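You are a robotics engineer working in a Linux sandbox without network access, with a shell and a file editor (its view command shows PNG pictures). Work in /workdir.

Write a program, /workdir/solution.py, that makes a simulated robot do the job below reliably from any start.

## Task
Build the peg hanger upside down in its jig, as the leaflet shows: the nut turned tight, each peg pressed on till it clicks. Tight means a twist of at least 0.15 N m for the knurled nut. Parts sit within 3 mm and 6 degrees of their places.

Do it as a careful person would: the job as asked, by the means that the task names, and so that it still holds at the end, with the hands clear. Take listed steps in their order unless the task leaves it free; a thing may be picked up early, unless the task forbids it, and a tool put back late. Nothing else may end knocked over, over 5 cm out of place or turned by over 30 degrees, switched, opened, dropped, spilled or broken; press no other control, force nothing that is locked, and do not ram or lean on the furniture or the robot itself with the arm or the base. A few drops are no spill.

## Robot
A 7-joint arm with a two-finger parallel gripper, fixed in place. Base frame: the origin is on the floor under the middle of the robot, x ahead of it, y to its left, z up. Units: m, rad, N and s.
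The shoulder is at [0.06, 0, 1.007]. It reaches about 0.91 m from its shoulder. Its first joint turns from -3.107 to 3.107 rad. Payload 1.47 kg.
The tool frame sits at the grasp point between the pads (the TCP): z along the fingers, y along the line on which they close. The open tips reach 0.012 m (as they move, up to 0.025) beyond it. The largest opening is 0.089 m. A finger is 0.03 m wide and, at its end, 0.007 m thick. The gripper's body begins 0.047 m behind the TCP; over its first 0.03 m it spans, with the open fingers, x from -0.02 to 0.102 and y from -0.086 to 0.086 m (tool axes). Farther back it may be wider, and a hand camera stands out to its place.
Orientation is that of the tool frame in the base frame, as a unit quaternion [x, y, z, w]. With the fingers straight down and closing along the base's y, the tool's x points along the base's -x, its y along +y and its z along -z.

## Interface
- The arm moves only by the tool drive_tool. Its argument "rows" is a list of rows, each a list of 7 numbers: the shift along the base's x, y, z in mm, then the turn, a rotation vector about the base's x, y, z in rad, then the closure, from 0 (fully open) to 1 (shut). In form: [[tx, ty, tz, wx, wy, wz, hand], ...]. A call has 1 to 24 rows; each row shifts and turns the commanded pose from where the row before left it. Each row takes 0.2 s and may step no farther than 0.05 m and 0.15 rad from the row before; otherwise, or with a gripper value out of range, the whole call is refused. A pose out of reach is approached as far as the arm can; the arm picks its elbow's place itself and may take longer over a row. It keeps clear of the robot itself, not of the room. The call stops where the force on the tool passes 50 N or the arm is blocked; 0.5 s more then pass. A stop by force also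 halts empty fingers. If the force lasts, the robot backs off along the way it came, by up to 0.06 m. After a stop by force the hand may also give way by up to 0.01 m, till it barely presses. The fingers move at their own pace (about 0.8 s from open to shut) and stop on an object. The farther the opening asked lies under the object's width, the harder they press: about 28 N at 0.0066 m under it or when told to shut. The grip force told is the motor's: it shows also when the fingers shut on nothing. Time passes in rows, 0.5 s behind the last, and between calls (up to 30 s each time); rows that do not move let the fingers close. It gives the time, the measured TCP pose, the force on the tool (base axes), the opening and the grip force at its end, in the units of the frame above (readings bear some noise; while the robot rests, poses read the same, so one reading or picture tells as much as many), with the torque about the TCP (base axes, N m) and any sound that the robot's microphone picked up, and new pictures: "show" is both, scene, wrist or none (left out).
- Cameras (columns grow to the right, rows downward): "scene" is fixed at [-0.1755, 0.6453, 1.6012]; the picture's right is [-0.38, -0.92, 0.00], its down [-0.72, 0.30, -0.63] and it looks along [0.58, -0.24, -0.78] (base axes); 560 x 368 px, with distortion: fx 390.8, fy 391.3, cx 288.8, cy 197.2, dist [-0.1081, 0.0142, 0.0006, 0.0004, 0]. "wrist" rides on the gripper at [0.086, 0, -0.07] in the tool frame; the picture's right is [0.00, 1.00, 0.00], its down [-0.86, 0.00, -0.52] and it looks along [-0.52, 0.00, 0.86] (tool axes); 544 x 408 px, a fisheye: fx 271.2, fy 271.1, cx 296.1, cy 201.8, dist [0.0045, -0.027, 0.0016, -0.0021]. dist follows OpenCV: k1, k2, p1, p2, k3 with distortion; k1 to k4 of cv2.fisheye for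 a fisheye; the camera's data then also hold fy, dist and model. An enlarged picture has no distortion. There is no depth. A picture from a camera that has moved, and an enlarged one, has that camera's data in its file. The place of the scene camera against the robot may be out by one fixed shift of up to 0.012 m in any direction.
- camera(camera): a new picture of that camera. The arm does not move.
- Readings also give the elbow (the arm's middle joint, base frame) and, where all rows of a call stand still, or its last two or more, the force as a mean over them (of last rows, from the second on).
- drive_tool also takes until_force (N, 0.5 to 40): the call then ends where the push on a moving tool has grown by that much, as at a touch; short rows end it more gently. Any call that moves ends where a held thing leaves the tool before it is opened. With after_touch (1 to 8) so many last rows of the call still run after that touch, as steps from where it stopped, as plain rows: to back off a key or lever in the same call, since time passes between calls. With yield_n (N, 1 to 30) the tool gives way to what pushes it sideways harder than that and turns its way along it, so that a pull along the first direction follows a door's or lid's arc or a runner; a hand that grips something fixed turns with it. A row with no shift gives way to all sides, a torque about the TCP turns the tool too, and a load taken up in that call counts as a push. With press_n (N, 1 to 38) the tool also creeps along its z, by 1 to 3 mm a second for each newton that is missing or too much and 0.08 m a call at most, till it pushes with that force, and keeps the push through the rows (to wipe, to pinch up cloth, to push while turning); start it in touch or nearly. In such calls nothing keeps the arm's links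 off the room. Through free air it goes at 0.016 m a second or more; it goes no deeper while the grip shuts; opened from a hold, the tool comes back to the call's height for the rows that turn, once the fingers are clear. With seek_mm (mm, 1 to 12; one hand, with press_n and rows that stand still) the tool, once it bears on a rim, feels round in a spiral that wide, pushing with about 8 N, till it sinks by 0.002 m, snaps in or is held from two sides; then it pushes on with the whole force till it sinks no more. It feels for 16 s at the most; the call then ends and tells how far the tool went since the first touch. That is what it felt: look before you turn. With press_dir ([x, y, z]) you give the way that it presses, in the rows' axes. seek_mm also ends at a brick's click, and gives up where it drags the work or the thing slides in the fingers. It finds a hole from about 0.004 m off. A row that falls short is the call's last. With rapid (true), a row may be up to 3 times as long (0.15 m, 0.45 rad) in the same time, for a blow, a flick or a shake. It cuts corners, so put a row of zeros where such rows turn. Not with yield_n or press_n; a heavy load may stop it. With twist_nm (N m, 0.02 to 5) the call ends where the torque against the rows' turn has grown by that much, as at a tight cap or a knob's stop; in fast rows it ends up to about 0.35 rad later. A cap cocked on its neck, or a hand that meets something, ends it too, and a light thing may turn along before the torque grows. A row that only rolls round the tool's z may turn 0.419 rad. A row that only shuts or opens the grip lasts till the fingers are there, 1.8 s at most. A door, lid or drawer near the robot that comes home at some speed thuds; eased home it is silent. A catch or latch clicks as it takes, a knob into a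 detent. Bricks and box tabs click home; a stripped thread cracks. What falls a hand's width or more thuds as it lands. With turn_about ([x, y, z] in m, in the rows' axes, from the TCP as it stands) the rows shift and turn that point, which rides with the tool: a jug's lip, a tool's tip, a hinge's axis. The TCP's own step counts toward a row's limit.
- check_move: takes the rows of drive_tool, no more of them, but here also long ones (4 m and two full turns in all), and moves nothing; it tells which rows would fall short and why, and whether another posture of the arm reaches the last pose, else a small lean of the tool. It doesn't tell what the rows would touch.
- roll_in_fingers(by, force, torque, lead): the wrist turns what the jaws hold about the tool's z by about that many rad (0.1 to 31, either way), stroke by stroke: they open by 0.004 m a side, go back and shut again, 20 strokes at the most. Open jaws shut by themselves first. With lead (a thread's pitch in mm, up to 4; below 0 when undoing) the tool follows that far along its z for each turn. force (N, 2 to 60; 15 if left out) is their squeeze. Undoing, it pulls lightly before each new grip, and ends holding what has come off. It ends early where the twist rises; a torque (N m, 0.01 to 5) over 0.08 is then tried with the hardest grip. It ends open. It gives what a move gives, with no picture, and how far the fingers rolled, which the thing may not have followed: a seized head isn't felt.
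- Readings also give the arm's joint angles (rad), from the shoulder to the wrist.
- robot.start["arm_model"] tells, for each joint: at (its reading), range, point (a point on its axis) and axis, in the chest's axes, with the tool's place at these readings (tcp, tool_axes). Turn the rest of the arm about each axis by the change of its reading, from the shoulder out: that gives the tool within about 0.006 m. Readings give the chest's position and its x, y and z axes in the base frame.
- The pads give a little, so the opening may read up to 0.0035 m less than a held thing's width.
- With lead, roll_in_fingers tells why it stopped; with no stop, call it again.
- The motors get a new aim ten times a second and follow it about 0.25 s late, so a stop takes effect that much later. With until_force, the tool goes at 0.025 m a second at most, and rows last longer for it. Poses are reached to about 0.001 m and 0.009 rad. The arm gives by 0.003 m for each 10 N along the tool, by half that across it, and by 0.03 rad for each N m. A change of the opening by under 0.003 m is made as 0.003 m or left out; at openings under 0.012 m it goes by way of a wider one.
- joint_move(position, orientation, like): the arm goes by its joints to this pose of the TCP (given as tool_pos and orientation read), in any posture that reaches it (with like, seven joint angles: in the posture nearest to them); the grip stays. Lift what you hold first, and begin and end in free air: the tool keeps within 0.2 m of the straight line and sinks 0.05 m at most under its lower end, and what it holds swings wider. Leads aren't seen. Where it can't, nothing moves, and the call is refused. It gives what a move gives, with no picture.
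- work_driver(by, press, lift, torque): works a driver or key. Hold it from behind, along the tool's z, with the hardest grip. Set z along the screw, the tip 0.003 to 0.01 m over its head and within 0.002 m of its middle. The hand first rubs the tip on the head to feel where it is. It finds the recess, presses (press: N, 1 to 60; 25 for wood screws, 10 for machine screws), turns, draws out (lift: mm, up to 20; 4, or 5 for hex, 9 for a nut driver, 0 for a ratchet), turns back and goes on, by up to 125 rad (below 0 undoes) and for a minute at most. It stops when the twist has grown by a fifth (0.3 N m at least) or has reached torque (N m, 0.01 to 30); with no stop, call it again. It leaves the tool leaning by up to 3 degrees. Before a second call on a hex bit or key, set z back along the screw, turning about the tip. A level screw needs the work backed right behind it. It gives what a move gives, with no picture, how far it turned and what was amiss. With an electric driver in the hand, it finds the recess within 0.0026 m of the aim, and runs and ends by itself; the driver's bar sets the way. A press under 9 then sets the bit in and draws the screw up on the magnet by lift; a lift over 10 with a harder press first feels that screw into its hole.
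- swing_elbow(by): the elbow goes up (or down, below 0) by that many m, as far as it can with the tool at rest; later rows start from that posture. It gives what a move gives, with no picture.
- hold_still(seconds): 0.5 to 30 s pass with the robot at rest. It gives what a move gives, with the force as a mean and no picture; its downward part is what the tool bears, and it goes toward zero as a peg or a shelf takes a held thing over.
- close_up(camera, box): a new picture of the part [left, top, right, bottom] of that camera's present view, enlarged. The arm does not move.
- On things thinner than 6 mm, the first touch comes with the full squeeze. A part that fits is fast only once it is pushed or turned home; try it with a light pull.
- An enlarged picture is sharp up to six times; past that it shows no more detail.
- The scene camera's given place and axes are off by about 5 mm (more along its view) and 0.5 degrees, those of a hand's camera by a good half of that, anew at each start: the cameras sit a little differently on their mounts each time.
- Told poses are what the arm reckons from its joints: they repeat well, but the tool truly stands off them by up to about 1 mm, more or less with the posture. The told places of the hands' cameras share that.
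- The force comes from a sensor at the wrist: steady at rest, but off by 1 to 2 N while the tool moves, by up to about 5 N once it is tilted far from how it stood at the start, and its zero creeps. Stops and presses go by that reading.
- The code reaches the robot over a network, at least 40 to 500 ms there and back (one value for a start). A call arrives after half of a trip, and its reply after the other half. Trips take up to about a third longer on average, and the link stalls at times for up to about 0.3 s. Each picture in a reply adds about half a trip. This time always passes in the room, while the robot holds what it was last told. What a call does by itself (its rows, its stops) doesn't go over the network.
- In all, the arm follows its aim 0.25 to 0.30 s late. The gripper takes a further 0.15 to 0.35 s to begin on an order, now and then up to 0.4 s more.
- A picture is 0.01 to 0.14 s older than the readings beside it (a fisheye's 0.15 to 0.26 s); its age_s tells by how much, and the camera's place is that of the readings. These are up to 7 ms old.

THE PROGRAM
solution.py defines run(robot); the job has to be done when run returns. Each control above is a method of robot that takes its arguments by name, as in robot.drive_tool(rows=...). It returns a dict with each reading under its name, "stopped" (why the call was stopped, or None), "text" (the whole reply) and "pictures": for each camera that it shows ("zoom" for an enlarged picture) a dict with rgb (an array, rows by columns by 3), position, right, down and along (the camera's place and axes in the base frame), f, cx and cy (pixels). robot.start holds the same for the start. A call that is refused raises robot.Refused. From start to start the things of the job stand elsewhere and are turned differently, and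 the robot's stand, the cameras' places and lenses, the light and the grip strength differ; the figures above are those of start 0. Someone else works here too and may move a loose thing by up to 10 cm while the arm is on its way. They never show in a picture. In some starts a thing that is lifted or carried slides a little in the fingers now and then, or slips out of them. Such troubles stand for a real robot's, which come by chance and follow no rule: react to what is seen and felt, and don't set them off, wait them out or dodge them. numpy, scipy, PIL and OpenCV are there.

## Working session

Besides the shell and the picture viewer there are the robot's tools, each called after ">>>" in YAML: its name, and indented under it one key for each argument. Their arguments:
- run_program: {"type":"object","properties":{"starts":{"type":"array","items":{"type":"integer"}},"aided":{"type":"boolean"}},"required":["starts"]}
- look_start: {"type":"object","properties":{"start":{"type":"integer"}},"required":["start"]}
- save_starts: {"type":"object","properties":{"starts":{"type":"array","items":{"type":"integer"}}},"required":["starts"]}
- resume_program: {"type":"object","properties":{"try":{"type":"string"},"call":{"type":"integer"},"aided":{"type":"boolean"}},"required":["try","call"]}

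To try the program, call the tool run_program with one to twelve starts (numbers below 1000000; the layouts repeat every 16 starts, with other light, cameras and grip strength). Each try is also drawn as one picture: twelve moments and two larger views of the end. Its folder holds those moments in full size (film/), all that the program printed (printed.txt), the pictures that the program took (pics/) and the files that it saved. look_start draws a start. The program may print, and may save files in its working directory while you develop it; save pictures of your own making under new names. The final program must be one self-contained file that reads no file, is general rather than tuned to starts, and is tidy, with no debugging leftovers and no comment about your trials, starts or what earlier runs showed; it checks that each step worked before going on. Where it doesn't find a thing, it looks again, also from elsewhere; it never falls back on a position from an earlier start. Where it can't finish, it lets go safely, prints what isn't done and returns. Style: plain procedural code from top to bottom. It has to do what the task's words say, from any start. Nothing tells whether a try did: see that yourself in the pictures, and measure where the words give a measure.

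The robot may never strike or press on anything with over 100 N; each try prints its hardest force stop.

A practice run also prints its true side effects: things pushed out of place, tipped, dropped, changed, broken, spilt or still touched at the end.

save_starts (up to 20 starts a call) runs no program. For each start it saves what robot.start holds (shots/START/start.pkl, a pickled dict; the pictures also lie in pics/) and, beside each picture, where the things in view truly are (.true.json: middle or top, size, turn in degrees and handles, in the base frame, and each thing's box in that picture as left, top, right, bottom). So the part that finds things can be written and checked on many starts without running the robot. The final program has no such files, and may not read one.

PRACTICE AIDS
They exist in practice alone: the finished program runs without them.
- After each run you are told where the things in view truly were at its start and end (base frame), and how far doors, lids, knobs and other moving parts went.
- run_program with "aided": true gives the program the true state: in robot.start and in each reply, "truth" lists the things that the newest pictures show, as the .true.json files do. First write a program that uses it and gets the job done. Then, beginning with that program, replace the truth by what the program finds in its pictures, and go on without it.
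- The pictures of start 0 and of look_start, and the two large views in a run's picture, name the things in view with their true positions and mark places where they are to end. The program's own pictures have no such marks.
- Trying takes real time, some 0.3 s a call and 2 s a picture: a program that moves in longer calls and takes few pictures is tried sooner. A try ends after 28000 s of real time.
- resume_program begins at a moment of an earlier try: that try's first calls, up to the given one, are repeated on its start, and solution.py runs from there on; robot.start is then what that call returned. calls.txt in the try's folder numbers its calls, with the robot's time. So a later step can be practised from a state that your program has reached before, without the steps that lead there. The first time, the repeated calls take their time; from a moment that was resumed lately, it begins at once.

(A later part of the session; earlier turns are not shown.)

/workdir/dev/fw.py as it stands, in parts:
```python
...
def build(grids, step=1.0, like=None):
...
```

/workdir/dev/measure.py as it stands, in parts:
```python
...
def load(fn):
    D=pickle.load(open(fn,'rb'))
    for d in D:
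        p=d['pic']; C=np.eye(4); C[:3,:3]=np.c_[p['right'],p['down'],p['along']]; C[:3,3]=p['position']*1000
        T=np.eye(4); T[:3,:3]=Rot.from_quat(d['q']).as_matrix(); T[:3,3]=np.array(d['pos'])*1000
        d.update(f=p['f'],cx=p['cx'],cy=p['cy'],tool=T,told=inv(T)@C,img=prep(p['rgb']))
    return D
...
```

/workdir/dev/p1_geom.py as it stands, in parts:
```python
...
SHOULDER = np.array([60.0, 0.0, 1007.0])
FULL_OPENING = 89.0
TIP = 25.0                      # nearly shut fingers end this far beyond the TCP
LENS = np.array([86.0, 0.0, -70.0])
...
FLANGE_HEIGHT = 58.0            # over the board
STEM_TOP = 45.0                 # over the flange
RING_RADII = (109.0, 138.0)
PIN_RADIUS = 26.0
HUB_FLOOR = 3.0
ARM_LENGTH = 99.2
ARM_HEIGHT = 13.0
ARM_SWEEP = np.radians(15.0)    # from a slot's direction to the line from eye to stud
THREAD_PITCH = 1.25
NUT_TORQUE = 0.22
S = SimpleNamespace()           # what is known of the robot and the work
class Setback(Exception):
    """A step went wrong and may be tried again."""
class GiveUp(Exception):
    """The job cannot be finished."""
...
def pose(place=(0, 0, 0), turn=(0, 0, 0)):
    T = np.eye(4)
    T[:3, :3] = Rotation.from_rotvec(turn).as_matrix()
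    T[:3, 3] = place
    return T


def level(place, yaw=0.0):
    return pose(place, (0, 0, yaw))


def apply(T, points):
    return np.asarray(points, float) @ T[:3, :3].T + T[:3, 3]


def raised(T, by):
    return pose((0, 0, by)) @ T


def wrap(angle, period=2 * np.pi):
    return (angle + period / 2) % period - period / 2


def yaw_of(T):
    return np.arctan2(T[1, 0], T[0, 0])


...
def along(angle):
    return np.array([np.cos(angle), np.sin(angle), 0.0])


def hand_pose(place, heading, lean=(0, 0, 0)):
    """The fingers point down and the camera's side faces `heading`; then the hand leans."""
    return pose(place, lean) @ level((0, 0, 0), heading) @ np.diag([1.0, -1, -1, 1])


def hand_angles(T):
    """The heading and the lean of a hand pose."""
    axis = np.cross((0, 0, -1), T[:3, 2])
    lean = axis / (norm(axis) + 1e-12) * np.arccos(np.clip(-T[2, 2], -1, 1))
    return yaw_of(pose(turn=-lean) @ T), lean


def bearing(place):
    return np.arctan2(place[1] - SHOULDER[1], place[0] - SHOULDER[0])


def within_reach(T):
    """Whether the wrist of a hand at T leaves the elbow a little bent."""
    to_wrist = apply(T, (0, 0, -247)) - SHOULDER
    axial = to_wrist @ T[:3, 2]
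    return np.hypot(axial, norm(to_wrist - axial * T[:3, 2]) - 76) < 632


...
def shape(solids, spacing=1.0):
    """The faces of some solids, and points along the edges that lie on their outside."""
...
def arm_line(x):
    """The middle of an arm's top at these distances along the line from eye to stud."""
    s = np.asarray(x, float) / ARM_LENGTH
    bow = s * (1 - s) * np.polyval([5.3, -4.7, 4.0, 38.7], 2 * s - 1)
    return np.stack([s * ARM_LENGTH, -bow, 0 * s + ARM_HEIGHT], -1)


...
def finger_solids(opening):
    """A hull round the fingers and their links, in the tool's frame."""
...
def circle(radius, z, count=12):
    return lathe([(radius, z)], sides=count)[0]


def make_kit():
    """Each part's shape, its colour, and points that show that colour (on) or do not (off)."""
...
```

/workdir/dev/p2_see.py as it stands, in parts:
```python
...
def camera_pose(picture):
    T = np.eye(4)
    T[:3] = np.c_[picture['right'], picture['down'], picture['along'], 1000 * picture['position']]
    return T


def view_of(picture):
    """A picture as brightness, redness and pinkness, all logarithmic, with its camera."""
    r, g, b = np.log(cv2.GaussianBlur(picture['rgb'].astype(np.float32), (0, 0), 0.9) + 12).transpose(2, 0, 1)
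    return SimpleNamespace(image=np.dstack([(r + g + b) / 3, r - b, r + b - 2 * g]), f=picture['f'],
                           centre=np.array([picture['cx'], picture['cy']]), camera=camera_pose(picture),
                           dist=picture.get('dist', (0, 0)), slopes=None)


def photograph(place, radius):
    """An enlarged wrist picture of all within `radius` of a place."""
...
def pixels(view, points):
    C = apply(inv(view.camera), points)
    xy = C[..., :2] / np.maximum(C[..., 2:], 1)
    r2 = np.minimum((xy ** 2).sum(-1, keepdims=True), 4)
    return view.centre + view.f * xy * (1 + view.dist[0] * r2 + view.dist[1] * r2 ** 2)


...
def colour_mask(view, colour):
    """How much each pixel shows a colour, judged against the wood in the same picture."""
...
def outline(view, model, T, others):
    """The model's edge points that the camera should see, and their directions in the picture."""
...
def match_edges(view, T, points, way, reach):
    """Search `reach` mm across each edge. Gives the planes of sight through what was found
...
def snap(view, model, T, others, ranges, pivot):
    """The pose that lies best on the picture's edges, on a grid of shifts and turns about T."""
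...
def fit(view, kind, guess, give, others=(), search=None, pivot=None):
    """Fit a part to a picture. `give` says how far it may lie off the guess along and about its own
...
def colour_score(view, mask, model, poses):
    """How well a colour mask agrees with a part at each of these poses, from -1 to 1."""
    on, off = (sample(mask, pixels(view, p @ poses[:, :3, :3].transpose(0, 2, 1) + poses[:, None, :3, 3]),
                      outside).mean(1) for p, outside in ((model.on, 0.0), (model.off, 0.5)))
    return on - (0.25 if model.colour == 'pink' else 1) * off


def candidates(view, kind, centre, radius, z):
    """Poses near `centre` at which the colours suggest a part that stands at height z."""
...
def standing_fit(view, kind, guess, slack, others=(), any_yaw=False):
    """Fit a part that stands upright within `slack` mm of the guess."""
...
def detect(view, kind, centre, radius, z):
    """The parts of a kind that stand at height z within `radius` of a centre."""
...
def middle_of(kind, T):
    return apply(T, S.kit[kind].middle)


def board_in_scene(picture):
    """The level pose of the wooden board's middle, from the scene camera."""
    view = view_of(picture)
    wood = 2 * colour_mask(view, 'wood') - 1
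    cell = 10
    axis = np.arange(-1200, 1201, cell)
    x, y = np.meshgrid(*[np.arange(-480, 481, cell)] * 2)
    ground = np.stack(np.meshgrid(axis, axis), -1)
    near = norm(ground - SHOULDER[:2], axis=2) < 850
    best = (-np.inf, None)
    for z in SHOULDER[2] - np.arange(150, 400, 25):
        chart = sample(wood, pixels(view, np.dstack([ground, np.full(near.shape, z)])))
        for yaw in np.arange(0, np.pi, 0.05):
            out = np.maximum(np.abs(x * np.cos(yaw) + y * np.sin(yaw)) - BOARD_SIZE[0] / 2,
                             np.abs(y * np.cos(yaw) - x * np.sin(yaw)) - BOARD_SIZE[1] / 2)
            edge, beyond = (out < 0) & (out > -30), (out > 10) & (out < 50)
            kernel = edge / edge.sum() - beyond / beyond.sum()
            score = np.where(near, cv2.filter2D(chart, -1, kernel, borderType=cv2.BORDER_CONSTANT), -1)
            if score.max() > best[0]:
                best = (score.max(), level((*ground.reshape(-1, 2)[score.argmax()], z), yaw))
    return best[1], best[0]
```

```bash
cd /workdir; cat > dev/p3_move.py <<'EOF'
# ---------------------------------------------------------------- moving

def note(reply):
    """Take in the readings of a reply."""
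    S.tool = pose(1000 * np.array(reply['tool_pos']), Rotation.from_quat(reply['orientation']).as_rotvec())
    S.opening = 1000 * reply['grip_width']
    S.force = np.array(reply['ft_force'])
    S.roll = -reply['joint angles'][6]
    S.reply = reply
    dbg_reply(reply)  #DBG


def rows_between(start, goal, heading, step):
    """Rows from one hand pose to another, the way round that the last joint allows."""
    lean, (new_heading, new_lean) = hand_angles(start)[1], hand_angles(goal)
    turn = wrap(new_heading - heading)
    twist = heading + turn - bearing(goal[:3, 3])
    if abs(twist) > np.pi + (0.3 if abs(turn) < 0.4 else 0):
        turn -= np.sign(twist) * 2 * np.pi
    shift = goal[:3, 3] - start[:3, 3]
    count = int(max(norm(shift) / step, np.hypot(turn, norm(new_lean - lean)) / 0.14)) + 1
    path = [hand_pose((0, 0, 0), heading + s * turn, lean + s * (new_lean - lean))[:3, :3]
            for s in np.linspace(0, 1, count + 1)]
    return [[*shift / count, *Rotation.from_matrix(b @ a.T).as_rotvec()] for a, b in zip(path, path[1:])], heading + turn


def drive(rows, **how):
    """Run rows with the present grip. Gives the reason if they were stopped."""
    for first in range(0, len(rows), 24):
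        note(S.robot.drive_tool(rows=[[float(v) for v in (*row, S.closure)] for row in rows[first:first + 24]], **how))
        if S.reply['stopped']:
            break
    return S.reply['stopped']


def move(*goals, step=45.0, settle=False, **how):
    """Drive the hand through poses. With until_force, tells whether it touched something."""
    heading = bearing(S.aim[:3, 3]) + S.roll
    heading += wrap(hand_angles(S.aim)[0] - heading)
    rows = []
    for goal in goals:
        more, heading = rows_between(S.aim, goal, heading, step)
        rows += more
        S.aim = goal
    stopped = drive(rows + [[0] * 6] * settle, **how)
    miss = norm(S.tool[:3, 3] - S.aim[:3, 3])
    if stopped or miss > 2:
        S.aim = S.tool
    elif not how:
        S.aim = pose(0.25 * (S.tool[:3, 3] - S.aim[:3, 3])) @ S.aim
    check_grip()
    if (stopped or miss > 8) and not how:
        raise Setback(f'the arm did not get there ({stopped})')
    return bool(stopped)


def check_grip():
    if S.held is not None and S.opening < 3:
        S.held = None
        raise Setback('a part slipped out of the fingers')


def set_opening(opening):
    S.closure = float(np.clip(1 - opening / FULL_OPENING, 0, 1))
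    drive([[0] * 6])


def travel(goal, opening=None):
    """Go up over everything on the board, across, and down to the goal."""
    hang = TIP + 3
    if S.held is not None:
        hang = max(hang, apply(S.held, S.kit[S.kind].points)[:, 2].max())
    height = S.skyline + hang + 14
    if opening is not None:
        S.closure = float(1 - opening / FULL_OPENING)
    way = [raised(T, height - T[2, 3]) for T in (S.aim, goal) if T[2, 3] < height - 1]
    move(*way, goal, settle=True)


def line_up(goal, point):
    """Go to a pose and trim it until a point fixed to the hand stands where it should."""
    trim = np.zeros(3)
    for _ in range(3):
        move(pose(trim) @ goal)
        miss = (apply(goal, point) - apply(S.tool, point)) * (1, 1, 0)
        dbg('   line_up miss', miss)  #DBG
        if norm(miss) < 0.45:
            break
        trim += 0.8 * miss


def lower(depth, force, step=1.5):
    """Go straight down until a touch. Gives whether there was one."""
    return move(raised(S.aim, -depth), step=step, until_force=force)


def let_go(rise=25.0):
    """Open a little and draw the fingers off what they held."""
    S.held = None
    set_opening(S.opening + 14)
    move(S.aim @ pose((0, 0, -rise)), step=15, settle=True)


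EOF
cat > dev/p4_job.py <<'EOF'
# ---------------------------------------------------------------- finding the jig and the parts

def flange_in(view, guess):
    """Where the hook's flange lies, by the place and size of its white spot."""
    mask = (colour_mask(view, 'grey') > 0.5).astype(np.uint8)
    _, labels, stats, centres = cv2.connectedComponentsWithStats(mask)
    for T in sorted(candidates(view, 'hook', guess[:3, 3], 130, guess[2, 3]), key=lambda T: norm(T[:3, 3] - guess[:3, 3])):
        u, v = pixels(view, T[:3, 3]).astype(int)
        spot = labels[v, u]
        ray = np.r_[(centres[spot] - view.centre) / view.f, 1]
        depth = 20.5 * view.f * np.sqrt(np.pi * abs(view.camera[2, :3] @ ray) / stats[spot, cv2.CC_STAT_AREA])
        place = apply(view.camera, depth * ray)
        if spot and abs(place[2] - guess[2, 3]) < 90:
            return level(place, yaw_of(guess))
    return None


def solve_mount(sightings):
    """The hook's pose and the wrist camera's true seat that best explain all sightings of the hook."""
    def unpack(x):
        return S.hook @ level(x[:3], x[3] / 100), pose(LENS + x[4:7], x[7:] / 100) @ pose(-LENS)

    def misfit(x):
        hook, mount = unpack(x)
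        parts = [w * (apply(inv(view.tool @ mount @ view.told) @ hook, points) * planes).sum(1)
                 for view, points, planes, w in sightings]
        return np.concatenate(parts + [x[4:7] / 30, x[7:] / 5])

    S.hook, S.mount = unpack(least_squares(misfit, np.zeros(10), loss='soft_l1', f_scale=0.3).x)


def find_jig():
    """Find the hook in its jig, and calibrate the wrist camera on it from several sides."""
    for attempt in range(4):
        picture = S.robot.camera(camera='scene')['pictures']['scene'] if attempt else S.robot.start['pictures']['scene']
        board = board_in_scene(picture)
        guess = raised(board, FLANGE_HEIGHT)
        out = bearing(guess[:3, 3])
        S.skyline = guess[2, 3] + 120
        travel(hand_pose(guess[:3, 3] + (0, 0, 230) - 50 * along(out), out + (0, 0.8, -0.8, 1.6)[attempt]), FULL_OPENING)
        S.hook = flange_in(photograph(guess[:3, 3], 150), guess)
        if S.hook is not None:
            break
    else:
        raise GiveUp('the jig was not found')
    dbg('first hook', S.hook[:3, 3])  #DBG
    note(S.robot.swing_elbow(by=0.3))
    S.skyline = S.hook[2, 3] + STEM_TOP + 8
    sightings = []
    for twist, pitch, back, height in ((-0.6, 0, 60, 130), (-2.2, 0, 0, 100), (-0.8, 0.35, 0, 95),
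                                       (0.6, -0.35, 30, 100), (2.0, 0, 40, 95)):
        heading = out + twist
        place = S.hook[:3, 3] + (0, 0, height) - back * along(heading)
        move(hand_pose(place, heading, pitch * along(heading + np.pi / 2)), settle=True)
        view = photograph(apply(S.hook, (0, 0, 15)), 48)
        T = S.hook
        for guess in candidates(view, 'hook', T[:3, 3], 30, T[2, 3])[:len(sightings) == 0]:
            T = level(guess[:3, 3], yaw_of(T))
        T = snap(view, S.kit['hook'], T, (), (8, 8, 8 if not sightings else 0, 0, 0, 0), np.zeros(3))[0]
        T, share = fit(view, 'hook', T, (5, 5, 10, 0.01, 0.01, 0.05), search=(2, 2, 3, 0, 0, 0))
        if share > 0.4:
            points, way = outline(view, S.kit['hook'], T, ())
            planes, _, clear = match_edges(view, T, points, way, 0.6)
            sightings.append((view, points, planes, np.sqrt(clear * 30 / len(points))))
            solve_mount(sightings)
        dbg('hook', S.hook[:3, 3], np.degrees(yaw_of(S.hook)), 'mount', apply(S.mount, LENS) - LENS, Rotation.from_matrix(S.mount[:3, :3]).as_rotvec() * 100)  #DBG
    if len(sightings) < 4:
        raise Setback('the hook could not be measured')
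    S.board = raised(S.hook, -FLANGE_HEIGHT)
    S.board = level(S.board[:3, 3], yaw_of(S.hook) + wrap(yaw_of(board) - yaw_of(S.hook), np.pi / 2) * 0)


def survey(centre, kinds):
    """Look down on the board round a place and update the list of loose parts there."""
    out = bearing(centre)
    heading = out + wrap(yaw_of(S.board) - out, np.pi)
    goal = hand_pose(centre + (0, 0, 240) - 25 * along(heading), heading)
    while not within_reach(goal):
        goal = pose(-10 * along(out)) @ goal
    travel(goal, FULL_OPENING)
    view = photograph(centre, 185)
    for kind in kinds:
        found = detect(view, kind, centre, 170, S.board[2, 3])
        S.loose[kind] = found + [T for T in S.loose[kind] if np.abs(middle_of(kind, T) - centre).max() > 170]
        dbg('survey', kind, [(*np.round(middle_of(kind, T)[:2]).tolist(), round(np.degrees(yaw_of(T)))) for T in found])  #DBG


def survey_board(kinds):
    ends = [apply(S.board, (u, 0, 0)) for u in (-260, 260)]
    for centre in sorted(ends, key=lambda c: norm(c - S.tool[:3, 3])):
        survey(centre, kinds)


# ---------------------------------------------------------------- picking up

GRIPS = {   # where the fingertips go in the part's frame, its width there, and the opening to come with
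    'hub': ((0, 0, 17.5), 26.0, 44.0),
    'arm': ((38, -8.5, 2.5), 9.0, 24.0),
    'disc': ((0, 0, 5.0), 35.0, 54.0),
    'nut': ((0, 0, 2.5), 32.5, 50.0),
    'peg': ((0, 0, 36.0), 11.6, 30.0)}


def obstacles(but):
    """Points on the things that the hand must keep off."""
    ring = np.vstack([circle(r, FLANGE_HEIGHT + HUB_FLOOR, 72) for r in RING_RADII])
    leaflet = [(u, side * (185 + 0.5 * z), z) for u in range(-220, 221, 20) for z in range(0, 240, 20)
               for side in [np.sign(S.board[:3, 1] @ (S.board[:3, 3] - SHOULDER))]]
    things = [apply(T, S.kit[kind].points[::12]) for kind in S.loose for T in S.loose[kind] if T is not but]
    things += [apply(T, S.kit[kind].points[::12]) for kind, T in S.built]
    return np.vstack([apply(S.board, ring), apply(S.board, leaflet)] + things)


def clearance(hand, opening, points):
    """How near the hand comes to any of the points on its way down to a pose."""
    x, y, z = apply(inv(hand), points).T
    y = np.abs(y)
    edge = opening / 2
    gaps = [np.maximum.reduce([x0 - x, x - x1, y0 - y, y - y1, z - z1]) for x0, x1, y0, y1, z1 in (
        (-15, 15, edge - 8, edge + 7, TIP), (-15, 15, 0, edge + 14, TIP - 11), (-20, 20, 0, edge + 28, TIP - 34),
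        (-20, 102, 0, 86, -47))]
    return np.min(gaps)


def plan_grip(kind, T):
    """The hand pose to take a part with: clear of its neighbours, in reach, and with little turning."""
    tips, _, opening = GRIPS[kind]
    if kind == 'arm':
        chord = arm_line(tips[0] - 15) - arm_line(tips[0] + 15)
        headings = [yaw_of(T) + np.arctan2(chord[1], chord[0])]
    elif kind == 'peg':
        headings = yaw_of(T) + np.arange(2) * np.pi
    else:
        headings = yaw_of(T) + np.arange(16) * np.pi / 8
    tips = apply(T, tips)
    out = bearing(tips)
    points = obstacles(T)
    options = []
    for heading in headings:
        axis = along(out - np.pi / 2)
        if kind != 'arm':
            axis = along(heading + np.pi / 2) * np.sign(axis @ along(heading + np.pi / 2))
        for lean in np.arange(0, 0.5, 0.03):
            hand = hand_pose(tips + (0, 0, 15 * np.sin(lean)), heading, lean * axis) @ pose((0, 0, -TIP))
            if within_reach(hand):
                room = clearance(hand, opening, points)
                cost = abs(wrap(heading - out) - S.roll) + 0.5 * abs(wrap(heading - out)) + 20 * lean + max(0, 8 - room)
                options.append((cost, room, hand))
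                break
    if not options:
        raise Setback(f'the {kind} is out of reach')
    _, room, hand = min(options, key=lambda option: option[0])
    dbg('   grip', kind, 'room', room, 'lean', norm(hand_angles(hand)[1]))  #DBG
    return hand


def forget(kind, T):
    S.loose[kind] = [U for U in S.loose[kind] if U is not T]


def pick(kind):
    """Take the nearest loose part of a kind."""
    if not S.loose[kind]:
        survey_board(list(S.loose))
    if not S.loose[kind]:
        raise Setback(f'no loose {kind} is to be seen')
    old = min(S.loose[kind], key=lambda T: norm(middle_of(kind, T)[:2] - SHOULDER[:2]))
    _, width, opening = GRIPS[kind]
    hand = plan_grip(kind, old)
    look = hand @ pose((-35, 0, -48))
    while not within_reach(look):
        look = pose(-5 * along(bearing(look[:3, 3]))) @ look
    travel(look, opening)
    view = photograph(middle_of(kind, old), {'nut': 32, 'peg': 40, 'arm': 62}.get(kind, 54))
    near = [(S.kit[k], U) for k in S.loose for U in S.loose[k] if U is not old and norm(U[:3, 3] - old[:3, 3]) < 80]
    T, share = standing_fit(view, kind, old, 5, near)
    forget(kind, old)
    if share < 0.45 or colour_score(view, colour_mask(view, S.kit[kind].colour), S.kit[kind], T[None])[0] < 0.4:
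        survey(middle_of(kind, old) * (1, 1, 0) + (0, 0, S.board[2, 3]), list(S.loose))
        raise Setback(f'the {kind} is no longer where it was')
    hand = plan_grip(kind, T)
    move(hand @ pose((0, 0, -40)), hand @ pose((0, 0, -22)))
    if move(hand, step=4, until_force=5) and norm(S.tool[:3, 3] - hand[:3, 3]) > 4:
        raise Setback(f'the fingers met something on the way to the {kind}')
    if S.reply['stopped']:
        move(raised(S.aim, 1.5))
    set_opening(0)
    dbg('   gripped', S.opening, S.reply['grasp_force'], S.force)  #DBG
    if not width - 5 < S.opening < width + 3:
        set_opening(opening)
        raise Setback(f'the fingers did not close on the {kind}')
    S.kind, S.held = kind, inv(S.tool) @ T
    S.held[1, 3] -= apply(S.held, GRIPS[kind][0])[1]
    if kind in ('disc', 'nut'):
        S.held = S.held @ level((0, 0, 0), wrap(yaw_of(S.held), S.kit[kind].period or 1e-9) * 0)
    move(S.aim @ pose((0, 0, -10)), step=5) if False else None


def measure_hold(view, others=()):
    """Measure how the part lies in the fingers; it may have slid."""
    guess = view.tool @ S.held
    pivot = apply(inv(S.held), (0, 0, TIP - 8))
    firm, share = fit(view, S.kind, guess, (0.4, 0.4, 0.5, 0.015, 0.015, 0.03), others, pivot=pivot)
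    sideways = np.abs(S.held[1, :3])
    search = (*(7 * (sideways < 0.9)), *(0.2 * (sideways > 0.4)))
    slid, slid_share = fit(view, S.kind, guess, (8, 8, 8, 0.3, 0.3, 0.1), others, search, pivot)
    dbg('   hold firm', share, change(guess, firm), 'slid', slid_share, change(guess, slid), 'opening', S.opening)  #DBG
    if slid_share > share + 0.08:
        firm, share = slid, slid_share
    if share < 0.35:
        raise Setback(f'the {S.kind} cannot be made out in the fingers')
    S.held = inv(view.tool) @ firm


def change(a, b):  #DBG
    d = inv(a) @ b  #DBG
    return np.r_[d[:3, 3], np.degrees(Rotation.from_matrix(d[:3, :3]).as_rotvec())]  #DBG


def hand_for(seat):
    """The hand pose that puts the held part at a seat, or at one that is alike and turns the wrist less."""
    period = S.kit[S.kind].period
    if S.kind in ('disc', 'nut'):
        period = np.pi / 8
    hands = [seat @ level((0, 0, 0), yaw) @ inv(S.held) for yaw in np.arange(0, 2 * np.pi - 0.01, period)]
    return min(hands, key=lambda T: abs(wrap(hand_angles(T)[0] - bearing(T[:3, 3])) - S.roll))


def built(*kinds):
    return [(S.kit[kind], T) for kind, T in S.built if kind in kinds]


def set_down(seat, lead_in, force):
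    """Lower the held part onto its seat, which it begins to meet `lead_in` mm above."""
    hand = hand_for(seat)
    line_up(raised(hand, lead_in + 2.5), S.held[:3, 3])
    lower(lead_in + 5, force, 1.5 if lead_in < 20 else 2.5)
    gap = (S.tool @ S.held)[2, 3] - seat[2, 3]
    dbg('   set_down gap', gap, 'lateral', ((S.tool @ S.held)[:3, 3] - seat[:3, 3])[:2], 'force', S.force, S.reply['stopped'])  #DBG
    if gap > 2.0:
        drive([[0] * 6] * 3, press_n=8, seek_mm=3)
        S.aim = S.tool
        dbg(S.reply['text'])  #DBG
        lower((S.tool @ S.held)[2, 3] - seat[2, 3] + 2.5, force)
        gap = (S.tool @ S.held)[2, 3] - seat[2, 3]
        dbg('   after seek gap', gap, 'lateral', ((S.tool @ S.held)[:3, 3] - seat[:3, 3])[:2], 'force', S.force, S.reply['stopped'])  #DBG
    if gap > 2.0:
        move(raised(S.aim, lead_in + 8 - gap), step=5)
        raise Setback(f'the {S.kind} did not go down')


# ---------------------------------------------------------------- the steps of the leaflet

def fit_hub():
    if S.held is None:
        pick('hub')
    travel(raised(hand_for(S.hook), STEM_TOP + 12))
    measure_hold(photograph(apply(S.tool @ S.held, (0, 0, 10)), 50))
    set_down(S.hook, STEM_TOP, 7)
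    let_go(35)
    S.hub, share = fit(photograph(apply(S.hook, (0, 0, 10)), 50), 'hub', S.hook, (2, 2, 3, 0.03, 0.03, 0.1),
                       search=(2, 2, 0, 0, 0, 0.1))
    dbg('   hub', share, change(S.hook, S.hub))  #DBG
    S.built.append(('hub', S.hub))


def arm_seat(slot):
    return S.hub @ level((0, 0, HUB_FLOOR), slot * np.pi / 4) @ level((PIN_RADIUS, 0, 0), ARM_SWEEP)


def fit_arm(slot):
    if S.held is None:
        pick('arm')
        if norm(hand_angles(S.tool)[1]) > 0.02:
            spot = S.free_spot
            travel(raised(hand_for(spot), 20))
            measure_hold(photograph(apply(S.tool @ S.held, (12, 0, 8)), 34))
            move(raised(hand_for(spot), 6))
            lower(12, 4)
            let_go(30)
            S.loose['arm'].append(spot)
            pick('arm')
        if S.free_spot is None:
            S.free_spot = level((S.tool @ S.held)[:3, 3], yaw_of(S.tool @ S.held))
    travel(raised(hand_for(arm_seat(slot)), 24))
    view = photograph(apply(arm_seat(slot), (-10, 0, 15)), 50)
    measure_hold(view)
    held = (S.kit['arm'], S.tool @ S.held)
    hub, share = fit(view, 'hub', S.hub, (1, 1, 1, 0.004, 0.004, 0.05), built('arm') + [held], (1.5, 1.5, 0, 0, 0, 0.07))
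    dbg('   hub', share, change(S.hub, hub))  #DBG
    if share > 0.4:
        S.hub = hub
    set_down(arm_seat(slot), 12, 5)
    let_go(28)
    seat = arm_seat(slot)
    T, share = fit(photograph(apply(seat, (35, 0, 8)), 55), 'arm', seat, (1, 1, 4, 0.05, 0.1, 0.1), built('hub', 'arm'),
                   pivot=(0, 0, 8))
    dbg('   arm', share, change(seat, T))  #DBG
    S.built.append(('arm', T))
    S.arms[slot] = T


def fit_disc():
    if S.held is None:
        pick('disc')
    seat = S.hub @ pose((0, 0, HUB_FLOOR + ARM_HEIGHT))
    travel(raised(hand_for(seat), 38))
    measure_hold(photograph(apply(S.tool @ S.held, (0, 0, 5)), 50))
    set_down(seat, 17, 7)
    let_go(35)
    T, share = fit(photograph(seat[:3, 3], 50), 'disc', seat, (2, 2, 4, 0.05, 0.05, 0.001))
    dbg('   disc', share, change(seat, T))  #DBG
    S.built.append(('disc', T))


def fit_nut():
    if S.held is None:
        pick('nut')
    top = S.hook @ pose((0, 0, STEM_TOP))
    travel(raised(hand_for(top), 10))
    measure_hold(photograph(apply(S.tool @ S.held, (0, 0, 0)), 32))
    line_up(raised(hand_for(top), 2.5), S.held[:3, 3])
    lower(10, 5, 1)
    dbg('   nut touch', change(top, S.tool @ S.held), S.force, S.reply['stopped'])  #DBG
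    held, S.held = S.held, None
    for _ in range(4):
        note(S.robot.roll_in_fingers(by=31, force=20, torque=NUT_TORQUE, lead=THREAD_PITCH))
        S.aim = S.tool
        dbg(S.reply['text'], change(top, S.tool @ held))  #DBG
        if S.reply['stopped']:
            break
    S.closure = 1 - 50 / FULL_OPENING
    move(raised(S.aim, 35), step=15, settle=True)
    seat = S.hub @ pose((0, 0, 33))
    T, share = fit(photograph(seat[:3, 3], 40), 'nut', seat, (2, 2, 8, 0.05, 0.05, 0.3), search=(1, 1, 8, 0, 0, 0.2))
    dbg('   nut', share, change(seat, T))  #DBG
    S.built.append(('nut', T))
    S.skyline = S.hook[2, 3] + 90


def peg_seat(slot):
    return level(apply(S.arms[slot], (ARM_LENGTH, 0, ARM_HEIGHT)), yaw_of(S.arms[slot]) - ARM_SWEEP)


def fit_peg(slot):
    if S.held is None:
        pick('peg')
    travel(raised(hand_for(peg_seat(slot)), 20) @ pose((-24, 0, 0)))
    view = photograph((apply(S.tool @ S.held, (0, 0, 25)) + peg_seat(slot)[:3, 3]) / 2, 45)
    measure_hold(view)
    T, share = fit(view, 'arm', S.arms[slot], (1, 3, 1, 0.004, 0.004, 0.03), built('peg', 'disc') + [(S.kit['peg'], S.tool @ S.held)],
                   (2, 5, 0, 0, 0, 0), (ARM_LENGTH, 0, ARM_HEIGHT))
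    dbg('   stud', share, change(S.arms[slot] @ pose((ARM_LENGTH, 0, 0)), T @ pose((ARM_LENGTH, 0, 0))))  #DBG
    if share > 0.4:
        S.arms[slot] = T
    seat = peg_seat(slot)
    line_up(raised(hand_for(seat), 11.5), S.held[:3, 3])
    for force in (6, 15, 15, 15):  #DBG
        lower(14, force, 1)
        dbg('   peg', change(seat, S.tool @ S.held), S.force, S.reply['text'].split('chest axes')[1][50:])  #DBG
        if 'click' in S.reply['text']:
            break
    else:
        drive([[0] * 6] * 5, press_n=36, seek_mm=2)
        dbg('   peg', change(seat, S.tool @ S.held), S.force, S.reply['text'].split('chest axes')[1][50:])  #DBG
        S.aim = S.tool
    let_go(48)
    T, share = fit(photograph(apply(seat, (0, 0, 30)), 45), 'peg', seat, (1, 1, 5, 0.05, 0.05, 0.1), search=(1, 1, 8, 0, 0, 0))
    dbg('   peg', share, change(seat, T))  #DBG
    S.built.append(('peg', T))


def attempt(name, step, *args):
    """Do a step, and try again after a setback."""
    for _ in range(4):
        dbg('==', name, *args)  #DBG
        try:
            return step(*args)
        except Setback as setback:
            print(f'{name}: {setback}')
            dbg_trouble()  #DBG
    raise GiveUp(f'{name} failed again and again')


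def run(robot):
    S.robot, S.kit = robot, make_kit()
    S.loose = {kind: [] for kind in GRIPS}
    S.built, S.arms = [], {}
    S.held = S.kind = S.free_spot = None
    S.closure, S.mount = 0.0, np.eye(4)
    note(robot.start)
    S.aim = S.tool
    S.lens = inv(S.tool) @ camera_pose(robot.start['pictures']['wrist'])
    try:
        attempt('finding the jig', find_jig)
        survey_board(list(S.loose))
        attempt('hub', fit_hub)
        slots = sorted(range(8), key=lambda k: wrap(yaw_of(arm_seat(k)) + np.pi - bearing(S.hook[:3, 3])))
        for slot in slots:
            attempt('arm', fit_arm, slot)
        attempt('disc', fit_disc)
        attempt('nut', fit_nut)
        for slot in slots:
            attempt('peg', fit_peg, slot)
        move(raised(S.aim, 60))
    except GiveUp as reason:
        print(f'Not finished: {reason}')
EOF
cat > dev/p0_dbg.py <<'EOF'
# ---- development aids
import os, time, pickle
np.set_printoptions(precision=2, suppress=True, linewidth=200)
DBG = SimpleNamespace(n=0, k=0, t0=time.time(), views=[], calls=0, quiet=False)
def dbg(*a):
    print(f'[{S.reply["time_s"]:6.1f}|{time.time()-DBG.t0:5.0f}]' if hasattr(S, 'reply') else '', *[round(float(x), 2) if isinstance(x, float) else x for x in a], flush=True)
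def dbg_reply(r):
    extra = r['text'].split('chest axes')[1].split('\n', 1)[1:]
    if extra and 'as much as was asked' not in extra[0] or any(w in r['text'] for w in ('sound', 'click', 'thud', 'crack')):
        dbg('  REPLY', [l for l in r['text'].split('\n') if not l.startswith(('time_s', 'tool_pos', 'orientation', 'chest', 'joint', 'elbow'))])
    if r['elbow'][2] < 1.13: dbg('  LOW ELBOW', r['elbow'], r['joint angles'])
def dbg_view(view):
    DBG.n += 1; view.n = DBG.n
    os.makedirs('dbg', exist_ok=True)
    meta = {k: getattr(view, k) for k in ('f', 'centre', 'camera', 'dist', 'tool', 'told', 'n')}
    meta.update(opening=S.opening, time=S.reply['time_s'], state={k: v for k, v in vars(S).items() if k not in ('robot', 'kit', 'reply')})
    pickle.dump(meta, open(f'dbg/v{DBG.n:03d}.pkl', 'wb'))
def dbg_fit(view, kind, guess, T, share, points, clear, gaps, others):
    if DBG.quiet or not hasattr(view, 'n'): return
    with open('dbg/fits.pkl', 'ab') as f:
        pickle.dump(dict(n=view.n, kind=kind, guess=guess, T=T, share=share, uv=pixels(view, apply(T, points)).astype(np.float32), ok=(clear > .3) & (np.abs(gaps) < .35)), f)
def dbg_trouble():
    try: S.robot.camera(camera='wrist')
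    except Exception as e: print(e)


EOF
cat > dev/build.sh <<'EOF'
#!/bin/bash
# build.sh [final]
cd /workdir
if [ "$1" = final ]; then cat dev/p1_geom.py dev/p2_see.py dev/p3_move.py dev/p4_job.py | grep -v '#DBG' > solution.py
else cat dev/p1_geom.py dev/p0_dbg.py dev/p2_see.py dev/p3_move.py dev/p4_job.py > solution.py; fi
python3 -m py_compile solution.py && wc -l solution.py
EOF
chmod +x dev/build.sh
sed -i 's/    return best\[1\], best\[0\]/    return best[1]/' dev/p2_see.py; dev/build.sh
cat > dev/t_det.py <<'EOF'
import sys,time,pickle,json; sys.path.insert(0,'dev')
exec(open('solution.py').read())
S.kit=make_kit(); DBG.quiet=True
D=pickle.load(open('runs/006_start5/data.pkl','rb')); he=np.array(json.load(open('dev/state.json'))['he'])
S.mount=pose(LENS+he[:3],he[3:]/100)@pose(-LENS)
def V(i):
    d=D[i]; v=view_of(d['pic']); v.tool=pose(np.array(d['pos'])*1000,Rotation.from_quat(d['q']).as_rotvec()); v.told=inv(v.tool)@v.camera; v.camera=v.tool@S.mount@v.told; v.fingers=(shape(finger_solids(89),50),v.tool); return v
print(flange_in(V(8),level((480,40,840),0))[:3,3])
for i,kind,c,r in ((8,'arm',(460,286),170),(9,'peg',(400,-230),170),(9,'hub',(500,-230),170),(9,'nut',(500,-230),170),(9,'disc',(500,-230),170),(33,'arm',(414,286),60),(29,'peg',(412,-165),60),(12,'hub',(562,-197),50),(23,'nut',(478,-247),30),(19,'disc',(562,-295),30)):
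    v=V(i); t=time.time(); cs=candidates(v,kind,c,r,761); t1=time.time()-t
    print(i,kind,len(cs),round(t1,2))
    for g in cs:
        t=time.time(); T,s=standing_fit(v,kind,g,5,any_yaw=True); print('   ',middle_of(kind,g),middle_of(kind,T),round(np.degrees(yaw_of(T)),1),round(s,2),round(time.time()-t,2))
EOF
python3 dev/t_det.py
```

```text
1037 solution.py
[460.91  24.03 810.92]
8 arm 2 0.17
    [630. 116. 774.] [621.56 117.93 782.01] -76.5 0.62 0.24
    [620. 132. 774.] [620.59 127.1  776.82] 104.7 0.42 0.13
9 peg 6 0.01
    [ 344. -214.  796.] [ 341.54 -211.81  797.52] 59.5 0.79 0.91
    [ 412. -214.  796.] [ 411.87 -211.37  798.09] 69.8 0.86 0.84
    [ 412. -166.  796.] [ 412.81 -162.14  798.14] 78.3 0.85 0.86
    [ 342. -164.  796.] [ 343.12 -159.82  799.38] 54.5 0.72 0.86
    [ 342. -314.  796.] [ 343.51 -307.91  801.2 ] 64.8 0.85 0.87
    [ 342. -264.  796.] [ 342.25 -263.44  796.57] 73.2 0.87 0.86
9 hub 1 0.02
    [ 564. -198.  769.] [ 562.58 -195.75  769.82] -0.5 0.86 0.69
9 nut 3 0.01
    [ 478. -248.  773.] [ 479.62 -238.76  779.69] -0.8 0.8 0.1
    [ 442. -270.  773.] [ 442. -270.  773.] 0.0 0.0 0.0
    [ 650. -168.  773.] [ 655.86 -175.93  770.32] 12.1 0.26 0.05
9 disc 1 0.01
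    [ 562. -294.  763.] [ 563.55 -299.45  757.82] -0.0 0.9 0.07
33 arm 4 0.04
    [410. 280. 774.] [409.72 285.52 774.34] -88.1 0.92 0.15
    [444. 278. 774.] [445.11 283.74 772.41] -87.9 0.71 0.08
    [372. 280. 774.] [374.5  285.15 773.72] -88.1 0.92 0.12
    [434. 294. 774.] [433.2  290.48 773.99] 108.4 0.28 0.12
29 peg 2 0.01
    [ 414. -167.  796.] [ 412.29 -164.89  796.31] 89.7 0.92 0.92
    [ 390. -167.  796.] [ 390.02 -164.62  794.11] 88.4 0.4 0.91
12 hub 1 0.01
    [ 564. -195.  769.] [ 562.08 -196.7   768.93] 45.0 0.85 0.69
23 nut 1 0.0
    [ 478. -249.  773.] [ 477.89 -246.83  773.14] -0.0 0.86 0.13
19 disc 1 0.0
    [ 562. -297.  763.] [ 562.07 -294.76  763.17] 0.0 0.97 0.07
```

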